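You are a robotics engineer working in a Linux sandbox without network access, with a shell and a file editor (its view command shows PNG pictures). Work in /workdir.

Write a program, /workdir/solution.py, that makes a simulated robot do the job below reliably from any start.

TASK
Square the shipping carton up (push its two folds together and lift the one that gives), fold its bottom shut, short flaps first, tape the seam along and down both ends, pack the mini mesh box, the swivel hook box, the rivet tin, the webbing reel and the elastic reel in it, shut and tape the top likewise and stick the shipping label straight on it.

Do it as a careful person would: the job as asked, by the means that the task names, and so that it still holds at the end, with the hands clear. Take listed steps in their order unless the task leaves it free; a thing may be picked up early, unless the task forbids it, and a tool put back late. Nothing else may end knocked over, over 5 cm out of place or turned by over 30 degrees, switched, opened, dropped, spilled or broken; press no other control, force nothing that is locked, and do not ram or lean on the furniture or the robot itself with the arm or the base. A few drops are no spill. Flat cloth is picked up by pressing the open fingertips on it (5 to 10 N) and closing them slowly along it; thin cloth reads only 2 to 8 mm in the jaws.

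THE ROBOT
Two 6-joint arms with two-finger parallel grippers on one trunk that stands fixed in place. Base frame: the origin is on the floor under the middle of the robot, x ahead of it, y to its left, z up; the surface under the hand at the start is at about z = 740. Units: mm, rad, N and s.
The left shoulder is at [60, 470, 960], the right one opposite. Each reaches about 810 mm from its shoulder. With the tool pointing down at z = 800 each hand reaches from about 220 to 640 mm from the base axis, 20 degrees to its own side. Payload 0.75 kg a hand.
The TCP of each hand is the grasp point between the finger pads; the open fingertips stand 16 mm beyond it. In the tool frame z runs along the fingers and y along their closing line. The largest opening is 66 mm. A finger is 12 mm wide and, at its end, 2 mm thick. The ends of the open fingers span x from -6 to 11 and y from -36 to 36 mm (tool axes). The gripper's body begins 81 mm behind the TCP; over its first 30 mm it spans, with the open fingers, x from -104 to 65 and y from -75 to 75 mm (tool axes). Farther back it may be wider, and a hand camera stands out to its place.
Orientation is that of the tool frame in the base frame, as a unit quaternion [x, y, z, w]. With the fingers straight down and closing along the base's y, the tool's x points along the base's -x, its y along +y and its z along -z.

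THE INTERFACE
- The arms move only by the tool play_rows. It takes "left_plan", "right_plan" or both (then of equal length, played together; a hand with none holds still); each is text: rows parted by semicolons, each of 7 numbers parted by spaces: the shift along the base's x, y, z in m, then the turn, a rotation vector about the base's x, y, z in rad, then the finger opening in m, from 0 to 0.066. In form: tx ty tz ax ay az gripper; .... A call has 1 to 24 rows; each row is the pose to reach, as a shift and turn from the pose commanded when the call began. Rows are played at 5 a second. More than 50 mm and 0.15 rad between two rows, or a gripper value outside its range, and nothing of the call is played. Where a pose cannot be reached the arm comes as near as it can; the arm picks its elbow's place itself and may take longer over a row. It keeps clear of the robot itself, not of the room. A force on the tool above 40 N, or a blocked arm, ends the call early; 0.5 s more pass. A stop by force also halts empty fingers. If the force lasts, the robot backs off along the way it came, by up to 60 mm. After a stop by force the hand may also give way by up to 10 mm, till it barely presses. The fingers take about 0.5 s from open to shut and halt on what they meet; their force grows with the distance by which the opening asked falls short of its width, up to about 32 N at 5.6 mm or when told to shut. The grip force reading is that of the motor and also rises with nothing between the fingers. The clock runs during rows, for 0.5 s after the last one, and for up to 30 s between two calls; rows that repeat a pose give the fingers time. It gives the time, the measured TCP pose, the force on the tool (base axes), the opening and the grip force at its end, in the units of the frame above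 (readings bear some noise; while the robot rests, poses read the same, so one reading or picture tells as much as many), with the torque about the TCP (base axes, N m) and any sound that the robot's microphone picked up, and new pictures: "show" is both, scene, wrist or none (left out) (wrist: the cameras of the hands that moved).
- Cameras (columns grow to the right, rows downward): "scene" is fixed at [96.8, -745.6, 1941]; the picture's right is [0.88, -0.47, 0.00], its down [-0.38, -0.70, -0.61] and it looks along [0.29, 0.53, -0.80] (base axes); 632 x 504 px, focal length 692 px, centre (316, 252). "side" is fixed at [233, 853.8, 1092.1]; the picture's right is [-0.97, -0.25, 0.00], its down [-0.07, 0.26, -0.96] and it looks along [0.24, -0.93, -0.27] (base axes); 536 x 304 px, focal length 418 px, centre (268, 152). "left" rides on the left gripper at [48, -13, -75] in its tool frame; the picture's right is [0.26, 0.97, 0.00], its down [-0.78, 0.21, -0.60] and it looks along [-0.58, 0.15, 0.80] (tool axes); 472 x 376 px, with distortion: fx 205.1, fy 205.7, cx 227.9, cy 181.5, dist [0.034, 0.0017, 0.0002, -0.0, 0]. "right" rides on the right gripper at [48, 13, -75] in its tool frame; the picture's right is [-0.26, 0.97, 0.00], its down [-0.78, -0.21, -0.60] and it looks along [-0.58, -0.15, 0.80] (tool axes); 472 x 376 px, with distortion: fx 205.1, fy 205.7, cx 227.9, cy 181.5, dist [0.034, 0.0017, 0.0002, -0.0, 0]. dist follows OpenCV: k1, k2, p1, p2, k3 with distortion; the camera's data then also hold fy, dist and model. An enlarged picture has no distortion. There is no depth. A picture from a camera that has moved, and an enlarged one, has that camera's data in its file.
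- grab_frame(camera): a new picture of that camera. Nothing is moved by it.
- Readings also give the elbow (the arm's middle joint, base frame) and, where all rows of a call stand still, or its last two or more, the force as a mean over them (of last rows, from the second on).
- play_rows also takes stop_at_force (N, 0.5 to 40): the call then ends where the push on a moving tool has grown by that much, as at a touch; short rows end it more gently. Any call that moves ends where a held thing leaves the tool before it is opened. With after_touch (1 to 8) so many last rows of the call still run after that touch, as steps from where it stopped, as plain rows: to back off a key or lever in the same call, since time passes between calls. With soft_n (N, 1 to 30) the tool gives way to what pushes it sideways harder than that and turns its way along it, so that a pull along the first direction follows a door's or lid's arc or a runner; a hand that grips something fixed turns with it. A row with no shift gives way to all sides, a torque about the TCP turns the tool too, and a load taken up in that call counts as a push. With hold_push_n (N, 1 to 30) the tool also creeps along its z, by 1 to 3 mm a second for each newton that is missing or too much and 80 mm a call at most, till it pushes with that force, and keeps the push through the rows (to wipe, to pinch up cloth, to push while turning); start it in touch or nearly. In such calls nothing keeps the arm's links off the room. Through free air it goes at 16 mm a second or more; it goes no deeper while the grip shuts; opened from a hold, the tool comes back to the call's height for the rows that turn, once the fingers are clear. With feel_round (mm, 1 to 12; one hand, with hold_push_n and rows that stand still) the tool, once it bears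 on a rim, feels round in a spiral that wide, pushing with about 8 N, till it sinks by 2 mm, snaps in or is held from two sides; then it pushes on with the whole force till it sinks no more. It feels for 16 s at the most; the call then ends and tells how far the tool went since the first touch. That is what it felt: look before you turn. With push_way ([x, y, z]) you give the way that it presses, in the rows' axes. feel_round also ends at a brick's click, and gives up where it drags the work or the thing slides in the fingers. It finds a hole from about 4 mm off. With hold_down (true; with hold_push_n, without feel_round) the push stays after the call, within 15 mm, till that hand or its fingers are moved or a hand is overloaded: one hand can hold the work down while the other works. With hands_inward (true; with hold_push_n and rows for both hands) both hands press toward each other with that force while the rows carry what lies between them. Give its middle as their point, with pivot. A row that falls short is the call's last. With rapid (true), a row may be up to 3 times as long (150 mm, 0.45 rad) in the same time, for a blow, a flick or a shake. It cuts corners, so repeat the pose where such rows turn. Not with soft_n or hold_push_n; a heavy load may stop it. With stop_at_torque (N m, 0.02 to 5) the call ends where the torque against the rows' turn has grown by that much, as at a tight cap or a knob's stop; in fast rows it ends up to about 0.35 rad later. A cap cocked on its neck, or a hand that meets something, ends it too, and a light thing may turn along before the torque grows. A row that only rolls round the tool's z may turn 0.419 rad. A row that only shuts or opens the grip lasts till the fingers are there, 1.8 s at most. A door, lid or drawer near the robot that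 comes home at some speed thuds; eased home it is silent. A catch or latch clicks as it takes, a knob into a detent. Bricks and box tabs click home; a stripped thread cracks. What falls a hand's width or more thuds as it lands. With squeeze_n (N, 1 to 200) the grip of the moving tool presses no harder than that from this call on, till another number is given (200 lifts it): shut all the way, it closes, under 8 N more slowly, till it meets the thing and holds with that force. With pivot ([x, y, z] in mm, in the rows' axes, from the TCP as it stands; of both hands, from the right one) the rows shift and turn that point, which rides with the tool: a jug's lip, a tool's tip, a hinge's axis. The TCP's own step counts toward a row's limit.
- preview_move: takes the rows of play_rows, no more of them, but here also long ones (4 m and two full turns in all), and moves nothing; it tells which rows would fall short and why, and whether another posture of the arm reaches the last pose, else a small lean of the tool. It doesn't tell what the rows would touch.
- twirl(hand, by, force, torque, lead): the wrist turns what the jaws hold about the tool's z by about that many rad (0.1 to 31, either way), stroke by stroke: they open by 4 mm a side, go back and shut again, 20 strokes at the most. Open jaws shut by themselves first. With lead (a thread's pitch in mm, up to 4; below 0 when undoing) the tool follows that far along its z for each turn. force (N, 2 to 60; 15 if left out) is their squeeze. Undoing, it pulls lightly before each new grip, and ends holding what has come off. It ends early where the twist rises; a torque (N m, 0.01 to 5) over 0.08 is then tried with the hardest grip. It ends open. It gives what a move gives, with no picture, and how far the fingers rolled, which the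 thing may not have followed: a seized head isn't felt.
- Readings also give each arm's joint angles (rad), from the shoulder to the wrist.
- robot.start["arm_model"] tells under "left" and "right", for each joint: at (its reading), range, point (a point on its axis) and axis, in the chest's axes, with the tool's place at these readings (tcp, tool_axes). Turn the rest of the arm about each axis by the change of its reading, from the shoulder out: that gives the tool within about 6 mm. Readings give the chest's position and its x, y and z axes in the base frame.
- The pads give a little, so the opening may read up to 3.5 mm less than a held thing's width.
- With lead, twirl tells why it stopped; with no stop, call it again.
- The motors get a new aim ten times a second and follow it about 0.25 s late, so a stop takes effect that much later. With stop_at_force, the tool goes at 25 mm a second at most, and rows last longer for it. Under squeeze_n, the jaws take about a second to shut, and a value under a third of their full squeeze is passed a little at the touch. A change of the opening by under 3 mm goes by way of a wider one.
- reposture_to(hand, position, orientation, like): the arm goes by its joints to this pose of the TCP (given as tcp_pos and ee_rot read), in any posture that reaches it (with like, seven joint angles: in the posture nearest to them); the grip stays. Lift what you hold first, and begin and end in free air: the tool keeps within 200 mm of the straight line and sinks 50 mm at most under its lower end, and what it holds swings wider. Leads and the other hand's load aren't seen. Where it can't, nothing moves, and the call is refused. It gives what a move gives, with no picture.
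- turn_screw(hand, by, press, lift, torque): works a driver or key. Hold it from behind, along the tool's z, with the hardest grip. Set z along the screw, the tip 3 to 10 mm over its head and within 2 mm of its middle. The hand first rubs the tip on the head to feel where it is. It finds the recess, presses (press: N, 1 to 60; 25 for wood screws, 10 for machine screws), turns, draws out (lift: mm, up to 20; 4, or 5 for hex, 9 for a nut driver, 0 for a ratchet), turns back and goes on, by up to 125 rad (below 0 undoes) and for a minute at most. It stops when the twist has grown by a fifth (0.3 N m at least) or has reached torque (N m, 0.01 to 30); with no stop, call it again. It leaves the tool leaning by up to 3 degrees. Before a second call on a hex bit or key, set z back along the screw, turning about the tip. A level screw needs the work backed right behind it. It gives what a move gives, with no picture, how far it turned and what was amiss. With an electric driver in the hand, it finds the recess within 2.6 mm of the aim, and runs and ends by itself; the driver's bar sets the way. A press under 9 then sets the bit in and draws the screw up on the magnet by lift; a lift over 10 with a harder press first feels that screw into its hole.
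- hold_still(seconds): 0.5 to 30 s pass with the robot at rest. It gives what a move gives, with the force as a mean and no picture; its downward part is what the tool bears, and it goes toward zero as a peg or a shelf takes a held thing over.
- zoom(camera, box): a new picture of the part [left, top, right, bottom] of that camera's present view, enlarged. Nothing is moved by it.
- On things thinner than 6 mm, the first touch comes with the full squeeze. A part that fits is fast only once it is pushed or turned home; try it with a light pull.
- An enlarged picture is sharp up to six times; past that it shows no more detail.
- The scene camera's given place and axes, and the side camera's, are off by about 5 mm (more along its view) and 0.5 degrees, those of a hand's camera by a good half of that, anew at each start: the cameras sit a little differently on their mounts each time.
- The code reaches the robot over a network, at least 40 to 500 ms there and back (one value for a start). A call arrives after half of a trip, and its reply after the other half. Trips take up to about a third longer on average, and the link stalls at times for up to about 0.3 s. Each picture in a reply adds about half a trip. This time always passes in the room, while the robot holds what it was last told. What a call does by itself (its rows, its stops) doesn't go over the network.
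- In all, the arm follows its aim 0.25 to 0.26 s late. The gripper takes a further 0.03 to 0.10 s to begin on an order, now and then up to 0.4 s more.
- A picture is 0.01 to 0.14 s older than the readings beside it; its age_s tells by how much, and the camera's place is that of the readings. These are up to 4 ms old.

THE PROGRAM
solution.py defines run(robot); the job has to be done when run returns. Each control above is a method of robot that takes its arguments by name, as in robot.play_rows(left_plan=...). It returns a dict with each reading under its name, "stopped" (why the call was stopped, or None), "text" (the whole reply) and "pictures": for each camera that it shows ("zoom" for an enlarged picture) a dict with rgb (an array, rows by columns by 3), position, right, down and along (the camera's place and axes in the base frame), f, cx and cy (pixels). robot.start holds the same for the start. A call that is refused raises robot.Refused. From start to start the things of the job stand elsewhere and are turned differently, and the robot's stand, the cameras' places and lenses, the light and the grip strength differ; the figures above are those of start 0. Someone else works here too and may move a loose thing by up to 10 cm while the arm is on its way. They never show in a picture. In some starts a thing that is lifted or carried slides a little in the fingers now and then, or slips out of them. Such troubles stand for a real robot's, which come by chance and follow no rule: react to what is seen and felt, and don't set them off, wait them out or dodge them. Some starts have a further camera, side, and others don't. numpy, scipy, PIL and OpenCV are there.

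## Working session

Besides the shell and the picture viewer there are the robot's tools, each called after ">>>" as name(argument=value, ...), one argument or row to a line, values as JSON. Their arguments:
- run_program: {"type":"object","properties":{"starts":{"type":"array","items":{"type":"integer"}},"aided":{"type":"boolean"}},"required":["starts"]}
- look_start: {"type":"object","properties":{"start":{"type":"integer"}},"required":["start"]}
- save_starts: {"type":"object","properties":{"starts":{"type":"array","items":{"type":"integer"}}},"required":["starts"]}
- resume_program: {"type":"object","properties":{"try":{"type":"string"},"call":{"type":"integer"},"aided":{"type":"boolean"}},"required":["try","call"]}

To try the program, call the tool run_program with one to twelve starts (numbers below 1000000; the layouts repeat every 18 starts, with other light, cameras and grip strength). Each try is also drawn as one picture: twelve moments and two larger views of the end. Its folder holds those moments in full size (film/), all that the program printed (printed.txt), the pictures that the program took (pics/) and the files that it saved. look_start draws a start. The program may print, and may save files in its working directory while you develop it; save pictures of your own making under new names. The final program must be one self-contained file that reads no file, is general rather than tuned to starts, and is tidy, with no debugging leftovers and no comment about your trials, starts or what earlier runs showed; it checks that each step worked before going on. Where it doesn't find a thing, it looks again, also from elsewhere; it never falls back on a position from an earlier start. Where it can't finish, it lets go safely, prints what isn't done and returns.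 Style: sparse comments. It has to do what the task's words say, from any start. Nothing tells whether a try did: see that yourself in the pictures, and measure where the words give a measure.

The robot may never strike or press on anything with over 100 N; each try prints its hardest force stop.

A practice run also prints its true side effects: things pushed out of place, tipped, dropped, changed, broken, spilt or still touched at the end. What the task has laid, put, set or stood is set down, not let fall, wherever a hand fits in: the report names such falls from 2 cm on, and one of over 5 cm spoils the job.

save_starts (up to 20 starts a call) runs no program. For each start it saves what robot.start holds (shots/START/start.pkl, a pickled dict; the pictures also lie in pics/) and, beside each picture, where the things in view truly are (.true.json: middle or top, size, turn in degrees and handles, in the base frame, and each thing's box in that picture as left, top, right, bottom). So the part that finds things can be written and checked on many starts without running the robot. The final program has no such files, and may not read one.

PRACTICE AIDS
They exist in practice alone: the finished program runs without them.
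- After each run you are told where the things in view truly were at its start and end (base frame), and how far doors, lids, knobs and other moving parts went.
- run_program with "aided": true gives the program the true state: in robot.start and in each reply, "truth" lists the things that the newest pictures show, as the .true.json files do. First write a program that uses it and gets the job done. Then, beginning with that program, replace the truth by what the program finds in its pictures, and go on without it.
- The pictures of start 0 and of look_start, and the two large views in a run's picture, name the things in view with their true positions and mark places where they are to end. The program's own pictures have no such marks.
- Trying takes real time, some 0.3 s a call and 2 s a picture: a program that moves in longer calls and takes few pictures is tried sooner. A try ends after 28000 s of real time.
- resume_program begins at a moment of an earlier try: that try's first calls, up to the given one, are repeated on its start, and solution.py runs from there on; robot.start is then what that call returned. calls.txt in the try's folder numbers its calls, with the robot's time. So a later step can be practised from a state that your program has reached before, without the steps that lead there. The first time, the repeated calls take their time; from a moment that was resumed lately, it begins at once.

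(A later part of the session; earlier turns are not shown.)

```bash
cd /workdir; ls runs/105_start153/pics | tail -8; cat runs/105_start153/printed.txt; cat src/e_find.py
```

```text
776_right.json
776_right.png
779_right.json
779_right.png
795_left.json
795_left.png
821_right.json
821_right.png
Stopped: the right hand finds no free way. Not done: labelling, putting the tray back.


# ---------------------------------------------------------------- finding things

LOOSE = [30, 30, 0, 0, 0, 10]
LOOKS = [(0, 70, 400, 0), (-55, 55, 350, 30), (55, 55, 350, -30), (0, 50, 450, 0)]


class Finder(Eyes):
    """Chooses where to look from, and keeps the things found as obstacles."""

    def look(self, h, target, *how):
        T = self.viewpoint(h, target, *how)
        self.swing(h, T)
        self.go(h, T, 66, hold=1)
        return self.view(h)

    def park(self, h):
        self.swing(h, pose([350, 340 * SIDE[h], 1010], frame(-Z, Y)))

    def middle(self, name):
        return self.shape(name).edges.mean((0, 1))

    def mind(self, name):
        T = self.place(name)
        P = apply(inv(T), self.shape(name).edges.reshape(-1, 3))
        low, high = np.r_[P.min(0)[:2], TABLE - T[2, 3]], P.max(0)
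        self.obstacles[name] = T @ pose((low + high) / 2), (high - low) / 2 + (23 if name == 'label' else 3)

    def find(self, name, views, span=130, turn=45, spread=LOOSE, least=.5, bias=lambda places: 0, sweeps=()):
        """Takes the thing's place anew from these views, within span (mm) and turn (degrees) of the last."""
        T, extra = self.place(name), self.belief[name][6:]
        spread = [*spread, *[8] * len(extra)]
        self.expect(name, T, spread, extra)
        v = self.search(name, views, span, turn, bias) if span else self.belief[name]
        for index, values in SWEEPS.get(name, sweeps):
            v = self.scan(name, views, v, index, values)
        self.expect(name, self.place(name, v), spread, v[6:])
        if self.attempt([name], views, least):
            if span:
                self.mind(name)
            return True
        self.expect(name, T, spread, extra)
        return False

    def seek(self, name, h, looks=LOOKS, **options):
        """Finds the thing, looking from one place after another."""
        for how in looks:
            if self.find(name, [self.look(h, self.middle(name), *how)], **options):
                return
        raise Failed('the %s is not to be seen' % name)

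    def discover(self, name, h, guess, span, turn, closeups):
        """Finds a thing for the first time, and trusts it once other views agree."""
        for how in [(-10 * SIDE[h], 70, 440, 0), *LOOKS[1:]]:
            self.expect(name, guess, LOOSE)
            if self.find(name, [self.look(h, guess[:3, 3], *how)], span, turn):
                agreed = [self.locate(name, [self.look(hand, self.middle(name), *near)], 40, 8)
                          for hand, near in closeups]
                if 2 * sum(map(bool, agreed)) >= len(agreed):
                    return self.mind(name)
        raise Failed('the %s is not to be seen' % name)

    def likeliest(self, names, views, p, span):
        """Which of these things fits best within span of p, and how well; each is left where it fits best."""
        worth = {}
        for name in names:
            self.expect(name, flat(*p[:2], 0), LOOSE)
            self.expect(name, self.place(name, self.search(name, views, span, 180)), LOOSE)
            worth[name] = self.rate(name, views, self.belief[name], np.zeros((1, 3)), 4)[0] / len(views)
        return max(worth.items(), key=lambda item: item[1])

    def approach(self, name, paths, **options):
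        """Brings the open hands to the first poses of paths(the thing's pose), and sees that it is still there."""
        narrow = {}
        for _ in range(4):
            before, ways = self.place(name), paths(self.place(name))
            for h, way in ways.items():
                self.swing(h, way[0], way[1:])
            self.move(**{h: way[0] for h, way in ways.items()}, **{'g' + h[0]: 66 for h in ways}, hold=1)
            found = self.find(name, [self.view(h) for h in ways], **{**options, **narrow})
            if (found or narrow) and close(before, self.place(name), 15, .15):
                return paths(self.place(name))
            if not found or name not in KIT:
                self.seek(name, next(iter(ways)), **options)
            narrow = dict(span=12, turn=5) if close(before, self.place(name), 15, .15) else {}
        raise Failed('the %s does not stay in its place' % name)

    def feel(self, poses, depth=6):
        """Lowers the hands onto what lies at these poses; gives how much higher it is."""
        self.move(**{h: up(T, 12) for h, T in poses.items()}, step=15)
        self.settle(**{h: up(T, 12) for h, T in poses.items()})
        self.move(**{h: up(T, -depth) for h, T in poses.items()}, step=6, press=poses)
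        return {h: (self.tcp(h) - T)[2, 3] for h, T in poses.items()}
```

```bash
cd /workdir; cat src/h_pack.py src/z_run.py
```

```text
    # ------------------------------------------------------------ packing

    def pack(self):
        T = self.place('kit')
        del self.obstacles['kit']
        self.expect('tray', T, LOOSE)
        self.mind('tray')
        for name, p in KIT.items():
            self.expect(name, T @ pose([*p, 4]), LOOSE)
            self.mind(name)
        self.park('right')
        for name in PACKING:
            self.transfer(name)
            self.stow(name)
        self.see_carton(near=-40, far=-40, left=0, right=0)

    def transfer(self, name):
        """Takes the thing into the carton; where it slips out on the way, picks it up again."""
        for _ in range(4):
            try:
                self.pick(name)
                return self.put(name)
            except Slipped:
                T = self.tcp('left')
                inside = clearance([T[:3, 3]], (self.place('carton'), [120, 85, 300])) < 0
                self.expect(name, flat(*T[:2, 3], heading(T), PACKING[name][6] if inside else 743), LOOSE)
                self.move(left=up(T, max(940 - T[2, 3], 0)), gl=66, squeeze_n=200)
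                if inside:
                    return self.see_packed(name, 90, 90)
                self.seek(name, 'left', turn=90 * ('box' in name), spread=loose_item(name))
        raise Failed('the %s keeps slipping out of the hand' % name)

    def pick(self, name):
        width, height, depth, tilt = PACKING[name][:4]
        others = [box for n, box in self.obstacles.items() if n in KIT and n != name]
        fingers = np.vstack(open_fingers(66))

        def paths(T):
            p = apply(T, [0, 0, height - depth])
            home = unit(shoulder('left') - p)[:2]
            turns = heading(T) + np.linspace(0, 2 * np.pi, 2 if 'box' in name else 16, endpoint=False)
            G = max([within_reach(p, turn, tilt) for turn in turns if np.cos(turn - np.arctan2(*home[::-1])) > -.01],
                    key=lambda G: min([8] + [clearance(apply(G, fingers), box) for box in others]) + G[:2, 0] @ home)
            above, high = (within_reach(p + z * Z, heading(G), tilt) for z in (110, 190))
            return dict(left=[above, G, high])

        def bias(places, expected=self.place(name)[:2, 3]):
            taken = sum(norm(places - T[:2, 3], axis=1) < 35 for T, half in others)
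            return .1 * (norm(places - expected, axis=1) < 15) - taken

        for _ in range(4):
            ways = self.approach(name, paths, turn=90 * ('box' in name), bias=bias, spread=loose_item(name))
            _, G, high = ways['left']
            self.move(left=back(G, 45))
            self.settle(left=back(G, 45))
            self.move(left=G, step=15)
            self.settle(left=G)
            self.move(gl=0, hold=4, squeeze_n=20, press=SIDE)
            if -10 < self.width('left') - width < 3:
                del self.obstacles[name]
                self.watch('left', name)
                self.picked = G
                self.carry('left', shape=apply(inv(G), self.shape(name).edges[:, 0] - height * Z))
                self.move(left=[back(G, 50), high])
                return
            self.move(gl=66, hold=3)
            self.move(left=back(G, 70))
        raise Failed('the %s cannot be gripped' % name)

    def reaching_in(self, u, v, z, tilt):
        K = self.place('carton')
        return within_reach(apply(K, [u, v, z - K[2, 3]]), heading(K) + np.pi / 2, tilt)

    def expect_packed(self, name, u, v):
        K = self.place('carton')
        self.expect(name, K @ flat(u, v, np.pi / 2, PACKING[name][6] - K[2, 3]), LOOSE)

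    def put(self, name):
        _, height, depth, tilt, u, v, floor = PACKING[name]
        low = floor + height - depth
        way = [self.reaching_in(x, v, z, tilt) for x, z in ((-5, 970), (-5, 935), (u / 2, 860), (u, low + 14))]
        self.swing('left', way[0], way[1:])
        self.move(left=way[1:], step=18)
        self.settle(left=way[-1])
        self.set_down()
        self.move(left=back(self.goal['left'], depth + 14), step=7)
        self.expect_packed(name, u, v)

    def set_down(self):
        self.move(fl=-2 * Z, hold=7, hold_push_n=2, push_way=[0, 0, -1])
        self.move(gl=66, fl=0, hold=3, squeeze_n=200)
        self.carry('left')

    def stow(self, name):
        """Pushes the low things on to the carton's ends, and sees that the thing lies in its place."""
        width, height, depth, tilt, end, _, floor = PACKING[name]
        for _ in range(3):
            u, v = apply(inv(self.place('carton')), self.place(name)[:3, 3])[:2]
            side, v = np.sign(end), np.clip(v, -31, 31)
            if end:
                behind = np.clip(u - side * (width / 2 + 16), -36, 36)
                if self.tcp('left')[2, 3] > 900:
                    self.move(left=self.reaching_in(0, v, 860, tilt), gl=0)
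                self.move(left=self.reaching_in(behind, v, floor + height + 14, tilt), gl=0, hold=2)
                self.move(left=[self.reaching_in(x, v, floor + 10, tilt) for x in (behind, 20 * side)], step=10)
                self.move(gl=66, hold=3)
                self.move(left=self.reaching_in(10 * side, v, floor + 50, tilt), step=15)
                self.expect_packed(name, 83 * side, v)
            if self.tcp('left')[2, 3] < 900:
                self.move(left=[self.reaching_in(x, v, z, tilt) for x, z in ((0, 860), (-5, 960))])
            self.see_packed(name, 25, 20)
            if not end or side * apply(inv(self.place('carton')), self.place(name)[:3, 3])[0] > 62:
                return
        raise Failed('the %s does not go to its place in the carton' % name)

    def see_packed(self, name, span, turn):
        for v, tilt, wider in ((15, 3, 0), (31, 0, 15), (-10, 8, 50), (15, 3, 70)):
            self.move(left=self.reaching_in(-5, v, 960, tilt), gl=66, hold=1)
            views = [self.view('left')]
            self.find('carton', views, 25, 4, least=.62)
            if self.find(name, views, span + wider, turn * ('box' in name), loose_item(name)):
                del self.obstacles[name]
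                return
        raise Failed('the %s is not to be seen in the carton' % name)

    def return_tray(self):
        if apart(self.place('tray'), self.home['tray'])[0] < 15:
            return
        rim = oblong(220, 270, 6).mean(1)
        goal = next(T for T in (shift(self.home['tray'], y * Y) for y in range(0, 200, 5))
                    if clearance(apply(T, rim), self.obstacles['carton']) > 4)
        for _ in range(3):
            self.slide('tray', goal)
            if close(self.place('tray'), goal, 15, .2):
                return
        raise Failed('the tray is not back in its place')

    # ------------------------------------------------------------ labelling

    def label(self):
        K = self.place('carton')
        S, hang = K @ pose([-10, -42, 4], Rz(np.pi)), pose(R=Ry(rad(49)))

        def laying(angle, grasp, z=0):
            return S @ pose([57 - 106 * np.cos(rad(angle)), 0, 106 * np.sin(rad(angle)) + z]) @ grasp

        def way(grasp):
            return [laying(49, grasp, 40), laying(49, grasp), laying(4, grasp)]

        def pressing(x, z):
            return S @ touch([x, 0, z], Z, lean(30, 180), -Y)

        for _ in range(3):
            grasp = self.take_label(way)
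            self.carry('right', shape=apply(inv(grasp) @ hang, lattice([0, -38, 0], [100, 38, 0])))
            self.swing('right', way(grasp)[0], way(grasp)[1:])
            seat = self.see_label(self.tcp('right') @ inv(grasp) @ hang)
            if seat is not None:
                break
            self.carry('right')
        else:
            raise Failed('the label cannot be taken')
        grasp = hang @ inv(seat) @ inv(hang) @ grasp
        self.settle(right=laying(49, grasp, 15))
        self.move(right=[laying(angle, grasp) for angle in (49, 35, 20, 10, 4)], step=8)
        self.swing('left', pressing(20, 70), [pressing(20, 0)])
        self.move(left=pressing(20, 10), gl=44)
        self.move(fl=-6 * Z, hold=8, hold_push_n=5, push_way=[0, 0, -1], hold_down=True)
        self.move(right=laying(4, grasp, 4), gr=10, hold=3)
        free = shift(laying(4, grasp, 6), -30 * S[:3, 0])
        self.move(right=free, step=6)
        self.carry('right')
        self.move(right=[shift(free, 45 * Z - 60 * K[:3, 1]), shift(free, [-95, -200, 95])])
        for x in (-45, -15, 48):
            self.move(left=up(self.tcp('left'), 18), fl=0)
            self.move(left=[pressing(x, 22), pressing(x, 7)])
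            self.move(fl=-6 * Z, hold=6, hold_push_n=5, push_way=[0, 0, -1])
        self.move(left=up(self.tcp('left'), 90), fl=0)
        self.obstacles['feeder'] = self.obstacles['label']
        self.expect('label', S, LOOSE)
        self.seek('label', 'right', span=40)
        if not close(S, self.place('label'), 30, rad(8)):
            raise Failed('the label is not straight')

    def take_label(self, later):
        """Pinches the label's free end; gives how the hand holds it."""
        def path(skew):
            L = self.place('label')
            T = L @ pose([-41, 0, -3]) @ pinch(skew)
            peeling = [shift(T, x * L[:3, 0] + z * Z) for x, z in ((-5, 20), (10, 55), (20, 130))]
            return [up(back(T, 60), 80), back(T, 40), T, *peeling]

        def worth(skew):
            room = min(clearance(apply(T, PALM), self.obstacles['gun']) for T in path(skew))
            easy = min(comfort('right', path(skew)), comfort('right', later(pinch(skew))), .2)
            return easy + min(room - 6, 0) / 50 - abs(skew) / 1000

        self.seek('label', 'right', [(10, 50, 260, 0), *LOOKS])
        skew = max(range(-45, 46, 5), key=worth)
        way = path(skew)
        self.swing('right', way[0], way[1:])
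        self.move(right=way[1], gr=30)
        self.settle(right=way[1])
        self.move(right=way[2], step=10)
        self.settle(right=way[2])
        self.move(gr=0, hold=5, press=SIDE)
        self.move(right=way[3:], step=8)
        return pinch(skew)

    def see_label(self, L):
        """How the label in the hand is shifted and turned from the pose L; None where the hand is empty."""
        for how in ((-50, 50, 260, 0), (-80, 45, 280, 0)):
            view = self.look('left', apply(L, 43 * X), *how)
            self.expect('held label', L, [0] * 6)
            if self.find('held label', [view], 0, spread=[5, 5, 3, 3, 3, 5], least=.55):
                D = inv(L) @ self.place('held label')
                return flat(*D[:2, 3], heading(D), 0)

    # ------------------------------------------------------------ ending

    def leave(self, h):
        """Sets down what the hand holds and takes it out of the way."""
        self.rest()
        name = self.holding.get(h, [None])[0]
        if name == 'tape gun':
            self.lay_gun(self.place('carton'))
        elif name in KIT:
            self.move(left=up(self.goal[h], max(970 - self.goal[h][2, 3], 0)))
            self.swing(h, up(self.picked, 110), [self.picked])
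            self.move(left=up(self.picked, 12), step=18)
            self.set_down()
        self.go(h, grip=66, hold=2, squeeze_n=200)
        self.go(h, up(back(self.goal[h], 30), 50 * (self.goal[h][2, 3] < 1000)), step=20)
        self.park(h)


def run(robot):
    job = Job(robot)
    steps = job.steps()
    try:
        while steps:
            steps[0][1]()
            del steps[0]
        print('The carton is packed, taped and labelled.')
    except Exception as trouble:
        print('Stopped: %s. Not done: %s.' % (trouble, ', '.join(what for what, _ in steps)))
    for h in SIDE:
            job.leave(h)
```

View /workdir/runs/105_start153/pics/821_right.png

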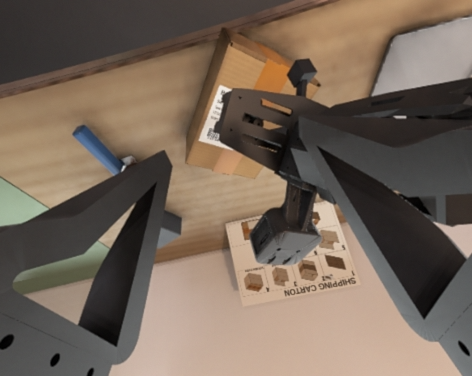

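```bash
cd /workdir; cat src/b_motion.py
```

```text
# ---------------------------------------------------------------- motion

FINGER = np.array([(x, y, 16 - d)
                   for d, *xs, t in ((0, -2, 8, 3), (25, -10, 14, 12), (50, -19, 21, 22), (70, -26, 27, 26))
                   for x in xs for y in (d / 14, t)], float)
PALM_PARTS = [lattice([-20, -76, -97], [20, 76, -71]), lattice([-35, -25, -200], [35, 25, -110]),
              lattice([-110, -26, -139], [-60, 26, -99]), lattice([46, -23, -87], [66, 23, -67])]
PALM = np.vstack(PALM_PARTS)
ROOM = dict(table=(pose([600, 0, 0]), [900, 1500, TABLE]), platform=(pose([-330, 0, 0]), [500, 900, 833]),
            leaflet=(pose([900, 0, 0]), [230, 300, 860]), leaflet_top=(pose([950, 0, 0]), [220, 300, 1020]))


def open_fingers(opening):
    return [(FINGER + Y * opening / 2) * [1, s, 1] for s in (1, -1)]


def clearance(P, box):
    T, half = box
    return (np.abs((P - T[:3, 3]) @ T[:3, :3]) - half).max(1).min()


def friction(h, q):
    """How far each joint trails its command (rad)."""
    reach = norm((links(h, q)[1] - shoulder(h))[:2])
    return np.array([2.2, 1 + .029 * reach, 7, 3.5, 3.2, 2.4]) / 1000


def gravity(h, q):
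    """How far each joint's load by the arm's weight is from a usual one (N m)."""
    elbow, wrist, T = links(h, q)
    out, hand = Rz(-SIDE[h] * q[0]) @ X, apply(T, [-12, 0, -110])
    swing = np.cross(hand - wrist, -9 * Z)
    fore = (9 * hand + 3.5 * wrist - 12.5 * elbow) @ out
    pitch = T[:3, :3] @ Rz(SIDE[h] * q[5]) @ Y
    return np.array([0, fore + 21 * (elbow - shoulder(h)) @ out - 7000, fore - 3500,
                     -SIDE[h] * swing @ unit(wrist - elbow), swing @ pitch, 0]) / 1000


def give(h, q, force, at):
    """How far each joint yields while this point of the tool frame exerts the force (rad)."""
    if not np.any(force):
        return np.zeros(6)
    wrench = np.r_[force, np.cross(fk(h, q)[:3, :3] @ at, force)]
    return jacobian(h, q).T @ wrench / np.array([70, 250, 220, 55, 60, 10]) / 1000


def raised(h, q, z):
    """The posture with the tool this much higher, and drawn in where it would not reach."""
    T = up(fk(h, q), z)
    arm = back(T, HAND)[:3, 3] - shoulder(h)
    p = ik(h, shift(T, -unit(arm * [1, 1, 0]) * 1.2 * max(norm(arm) - 565, 0)), q)
    return p if ease(h, p) > 0 and np.abs(p - q).max() < 1.2 else None


def joined(stops):
    """Postures in small steps through these; the wrist passes its straight position with the forearm unrolled."""
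    way = [stops[0]]
    for q in stops[1:]:
        p, legs = way[-1], [q]
        if p[4] * q[4] < 0:
            legs = [p + t * (q - p) for t in (.4, .6)] + legs
            for leg, side in zip(legs, (p, q)):
                leg[3:] = 0, .35 * np.sign(side[4]), np.clip(leg[3] + leg[5], -3, 3)
            legs[1][5] = legs[0][5]
        for leg in legs:
            d = leg - way[-1]
            way += list(np.linspace(way[-1], leg, 2 + int(max(np.abs(d).max() / .13, np.abs(d[:3]).max() / .06)))[1:])
    return np.array(way)


class Arms:
    """Moves the hands by absolute poses and makes up for the joints' friction."""

    def __init__(self, robot):
        self.robot, self.last = robot, robot.start
        self.mount = {h: inv(fk(h, self.reading(h))) @ camera_pose(robot.start['pictures'][h]) for h in SIDE}
        self.grip = {h: min(66., self.width(h)) for h in SIDE}
        self.load, self.held, self.cmd, self.goal, self.drag, self.force = {}, {}, {}, {}, {}, {}
        self.holding = {}
        self.obstacles = dict(ROOM)
        for h in SIDE:
            self.carry(h)
        self.rest()

    def carry(self, h, weight=0., middle=(0, 0, 0), nose=(0, 0, 16), shape=np.zeros((0, 3))):
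        """Notes what the hand holds: its weight, middle, the point that it presses with and its shape (tool frame)."""
        self.load[h], self.held[h] = (weight, middle, nose), shape

    def watch(self, h, name):
        """From now till the fingers are opened, moves raise Slipped where the thing leaves them."""
        self.holding[h] = name, self.width(h)

    def check_grips(self):
        stop = self.last['stopped'] or ''
        for h, (name, width) in list(self.holding.items()):
            if self.grip[h]:
                del self.holding[h]
            elif self.width(h) < width / 2 - 1 or 'held thing' in stop and h + ' hand' in stop:
                del self.holding[h]
                self.carry(h)
                self.rest([h])
                raise Slipped('the %s has slipped out of the hand' % name)

    def sag(self, h, q, force=0):
        weight, middle, nose = self.load[h]
        return give(h, q, weight * Z, middle) + give(h, q, force, nose)

    def rest(self, hands=SIDE):
        for h in hands:
            self.cmd[h], self.goal[h] = fk(h, self.reading(h)), self.tcp(h)
            self.drag[h], self.force[h] = np.zeros(6), np.zeros(3)

    def error(self, h, q):
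        """How far the joints truly stand from their readings."""
        return np.zeros(6)

    def reading(self, h):
        return np.delete(self.last[h + '_joint angles'], 2)

    def q(self, h):
        return self.reading(h) + self.error(h, self.reading(h))

    def tcp(self, h):
        return fk(h, self.q(h))

    def width(self, h):
        return self.last[h + '_grip_width']

    def play(self, rows, grips, piece=24, **options):
        fine, last, pace = [], self.cmd, 3 if options.get('rapid') else 1
        for row in rows:
            n = 1 + int(max(max(d / 48, a / .145) for d, a in (apart(last[h], T) for h, T in row.items())) / pace)
            fine += [{h: blend(last[h], T, (i + 1) / n) for h, T in row.items()} for i in range(n)]
            last = row
        for part in np.array_split(fine, (len(fine) - 1) // piece + 1):
            plans = {h + '_plan': ';'.join(' '.join('%.5f' % v for v in np.r_[
                (row[h][:3, 3] - self.cmd[h][:3, 3]) / 1000, rotvec(row[h] @ inv(self.cmd[h])), grips[h] / 1000])
                for row in part) for h in grips}
            self.last = self.robot.play_rows(**plans, **options)
            self.grip.update(grips)
            self.cmd = {**self.cmd, **part[-1]}
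            if self.last['stopped']:
                self.rest()
            self.check_grips()
            if self.last['stopped']:
                return False
        return True

    def move(self, left=None, right=None, gl=None, gr=None, fl=None, fr=None, step=40., turn=.13, hold=0, press=(),
             **options):
        """Goes through the poses given for each hand, with opening gl, gr and exerting the force fl, fr.
        The hands named in press are meant to end short of their poses."""
        paths, grips, forces = {}, {}, {}
        for h, T, g, f in (('left', left, gl, fl), ('right', right, gr, fr)):
            if T is not None or g is not None or f is not None:
                paths[h] = T if isinstance(T, list) else [self.goal[h] if T is None else T]
                grips[h] = self.grip[h] if g is None else g
                forces[h] = f if isinstance(f, list) else [self.force[h] if f is None else f * np.ones(3)]
        before = {h: self.reading(h) for h in paths}
        last = {h: (self.goal[h], self.force[h]) for h in paths}
        q = {h: ik(h, self.goal[h], before[h]) for h in paths}
        q = {h: before[h] if q[h] is None else q[h] for h in paths}
        drag, rows = dict(self.drag), []
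        for k in range(max(map(len, [*paths.values(), *forces.values()]))):
            nxt = {h: (paths[h][min(k, len(paths[h]) - 1)], forces[h][min(k, len(forces[h]) - 1)]) for h in paths}
            n = 1 + int(max(max(*np.divide(apart(last[h][0], nxt[h][0]), [step, turn]),
                                norm(nxt[h][1] - last[h][1]) / 3) for h in paths) - 1e-3)
            for t in np.arange(1, n + 1) / n:
                row = {}
                for h in paths:
                    new = ik(h, drawn_in(h, blend(last[h][0], nxt[h][0], t)), q[h])
                    if new is None or np.abs(new - q[h]).max() > 2 or np.abs(new - np.clip(new, *LIMITS.T)).max() > .05:
                        raise Failed('the %s hand cannot reach %s' % (h, nxt[h][0][:3, 3].round()))
                    drag[h] = np.clip(drag[h] + (new - q[h]) / .002, -1, 1)
                    load = self.sag(h, new, last[h][1] + t * (nxt[h][1] - last[h][1]))
                    q[h], row[h] = new, fk(h, new - self.error(h, new) + drag[h] * friction(h, new) + load)
                rows.append(row)
            last = nxt
        if not self.play(rows + rows[-1:] * hold, grips, **options):
            return False
        self.drag = drag
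        for h in paths:
            self.goal[h], self.force[h] = last[h]
            if h not in press and ('hold_push_n' in options or not self.force[h].any()):
                self.anchor(h, before[h])
        return True

    def go(self, h, path=None, grip=None, force=None, **options):
        return self.move(**{h: path, 'g' + h[0]: grip, 'f' + h[0]: force}, **options)

    def anchor(self, h, before):
        """Takes the commanded pose anew from the readings, as relative moves drift."""
        q = self.reading(h)
        band, sag, aim = friction(h, q), self.sag(h, q, self.force[h]), ik(h, self.cmd[h], q)
        drag = self.drag[h] if aim is None else np.clip((aim - sag - q) / band, -1, 1)
        slid = (np.abs(self.drag[h]) == 1) & (np.abs(q - before) > .004)
        self.drag[h] = np.where(slid, self.drag[h], drag)
        self.cmd[h], self.goal[h] = fk(h, q + self.drag[h] * band + sag), self.tcp(h)

    def settle(self, left=None, right=None, tol=1.8, tries=3, **options):
        for _ in range(tries):
            off = {h: T for h, T in (('left', left), ('right', right))
                   if T is not None and not close(T, self.tcp(h), tol, .02)}
            if not off or not self.move(**off, **options):
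                break

    def body(self, h, q):
        """Points on the hand, what it holds and the forearm."""
        elbow, wrist, T = links(h, q)
        arm = np.linspace(elbow, wrist, 8)[:, None] + 28 * np.vstack([np.eye(3), -np.eye(3)])
        return np.vstack([apply(T, np.vstack([PALM, *open_fingers(self.grip[h]), self.held[h]])), *arm])

    def room(self, h, q, other):
        P = self.body(h, q)
        return min(other.query(P, distance_upper_bound=60)[0].min() - 12,
                   *(clearance(P, box) for box in self.obstacles.values()))

    def route(self, h, ends):
        """The shortest way to one of these postures that keeps clear of everything."""
        q0, other = self.q(h), cKDTree(self.body(OTHER[h], self.q(OTHER[h])))
        ways = []
        for q1 in ends:
            lifts = [[[]] + [[p] for p in (raised(h, q, z) for z in (50, 110, 190)) if p is not None] for q in (q0, q1)]
            vias = [[]] + [[np.r_[arm, (q0[3:] + q1[3:]) / 2]] for arm in ([.2, 0, 1.5], [.7, 0, 1.4], [.2, -.5, 2.1])]
            ways += [joined([q0, *a, *via, *b, q1]) for a in lifts[0] for b in lifts[1] for via in vias]
        best, most = None, -np.inf
        for way in sorted(ways, key=lambda w: np.abs(np.diff(w, axis=0) * [3, 3, 3, 1, 1, .5]).sum()):
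            rooms = [min(self.room(h, q, other), 25) for q in way[[0, -1]]]
            least = 0.
            for i in np.argsort(np.arange(len(way)) % 4, kind='stable'):
                need = min(25, rooms[0] + 6 * max(i - 1, 0), rooms[1] + 6 * max(len(way) - 2 - i, 0))
                least = min(least, self.room(h, way[i], other) - need)
                if least <= most:
                    break
            if least > most:
                best, most = way, least
            if most > -3:
                break
        if most < -20:
            raise Failed('the %s hand finds no free way' % h)
        return best

    def swing(self, h, T, then=(), grip=None):
        """Goes through free air to a pose, in a posture from which the poses in then can be followed."""
        if grip is not None and grip != self.grip[h]:
            self.go(h, grip=grip)
        options = postures(h, [T, *then])
        best = max([e for q, e in options], default=-1)
        if best < 0:
            raise Failed('the %s hand cannot reach %s' % (h, T[:3, 3].round()))
        for _ in range(3):
            way = self.route(h, [q for q, e in options if e >= min(best, .1)])
            if self.follow(h, way[1:]):
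                return
        raise Failed('the %s hand is held up on its way' % h)

    def follow(self, h, way):
        """Goes through these postures; where the wrist is almost straight, by its joints."""
        for straight, part in itertools.groupby(way, lambda q: abs(q[4]) < .36):
            part = list(part)
            if not straight:
                self.move(**{h: [fk(h, q) for q in part]}, step=48, turn=.14)
            elif not all(self.reposture(h, q) for q in part[::-8][::-1]):
                self.move(**{h: [fk(h, q) for q in part[::-3][::-1]]}, step=140, turn=.42, rapid=True)
            if self.last['stopped'] or np.abs(self.q(h) - part[-1]).max() > .3:
                self.rest([h])
                return False
        return True

    def reposture(self, h, q):
        q = q - self.error(h, q)
        T = fk(h, q)
        try:
            self.last = self.robot.reposture_to(hand=h, position=T[:3, 3].tolist(), like=np.insert(q, 2, 0).tolist(),
                                                orientation=Rotation.from_matrix(T[:3, :3]).as_quat().tolist())
        except self.robot.Refused:
            return False
        self.rest([h])
        return True

    def viewpoint(self, h, target, azimuth, elevation, distance, twist=0):
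        """A free pose from which the hand's camera looks at the target about as asked (degrees)."""
        aim = self.mount[h][:3, :3] @ unit([0, -.3, 1])
        level = inv(frame(aim, Y))
        radial = deg(np.arctan2(*(target - shoulder(h))[1::-1]))
        other = cKDTree(self.body(OTHER[h], self.q(OTHER[h])))
        changes = itertools.product((0, .25, .5, .75, 1), (0, -10, 10, -20, 20, -30), (1, 1.15, .87, 1.3), (1, .5, 0))
        for k, e, d, t in sorted(changes, key=lambda c: 60 * c[0] + abs(c[1]) + 80 * abs(c[2] - 1) + 30 * (1 - c[3])):
            a = azimuth + k * wrap(radial - azimuth, 360)
            ray = lean(90 - elevation - e, a)
            R = rot(ray * rad(twist * t)) @ frame(ray, Rz(rad(a)) @ Y) @ level
            T = pose(target - ray * distance * d - R @ self.mount[h][:3, 3], R)
            for q, room in postures(h, [T]):
                if room > .15 and abs(q[3]) < 2 and stretch(h, T) < 570 and self.room(h, q, other) > 25:
                    return T
        raise Failed('the %s hand finds no place to look from' % h)
```

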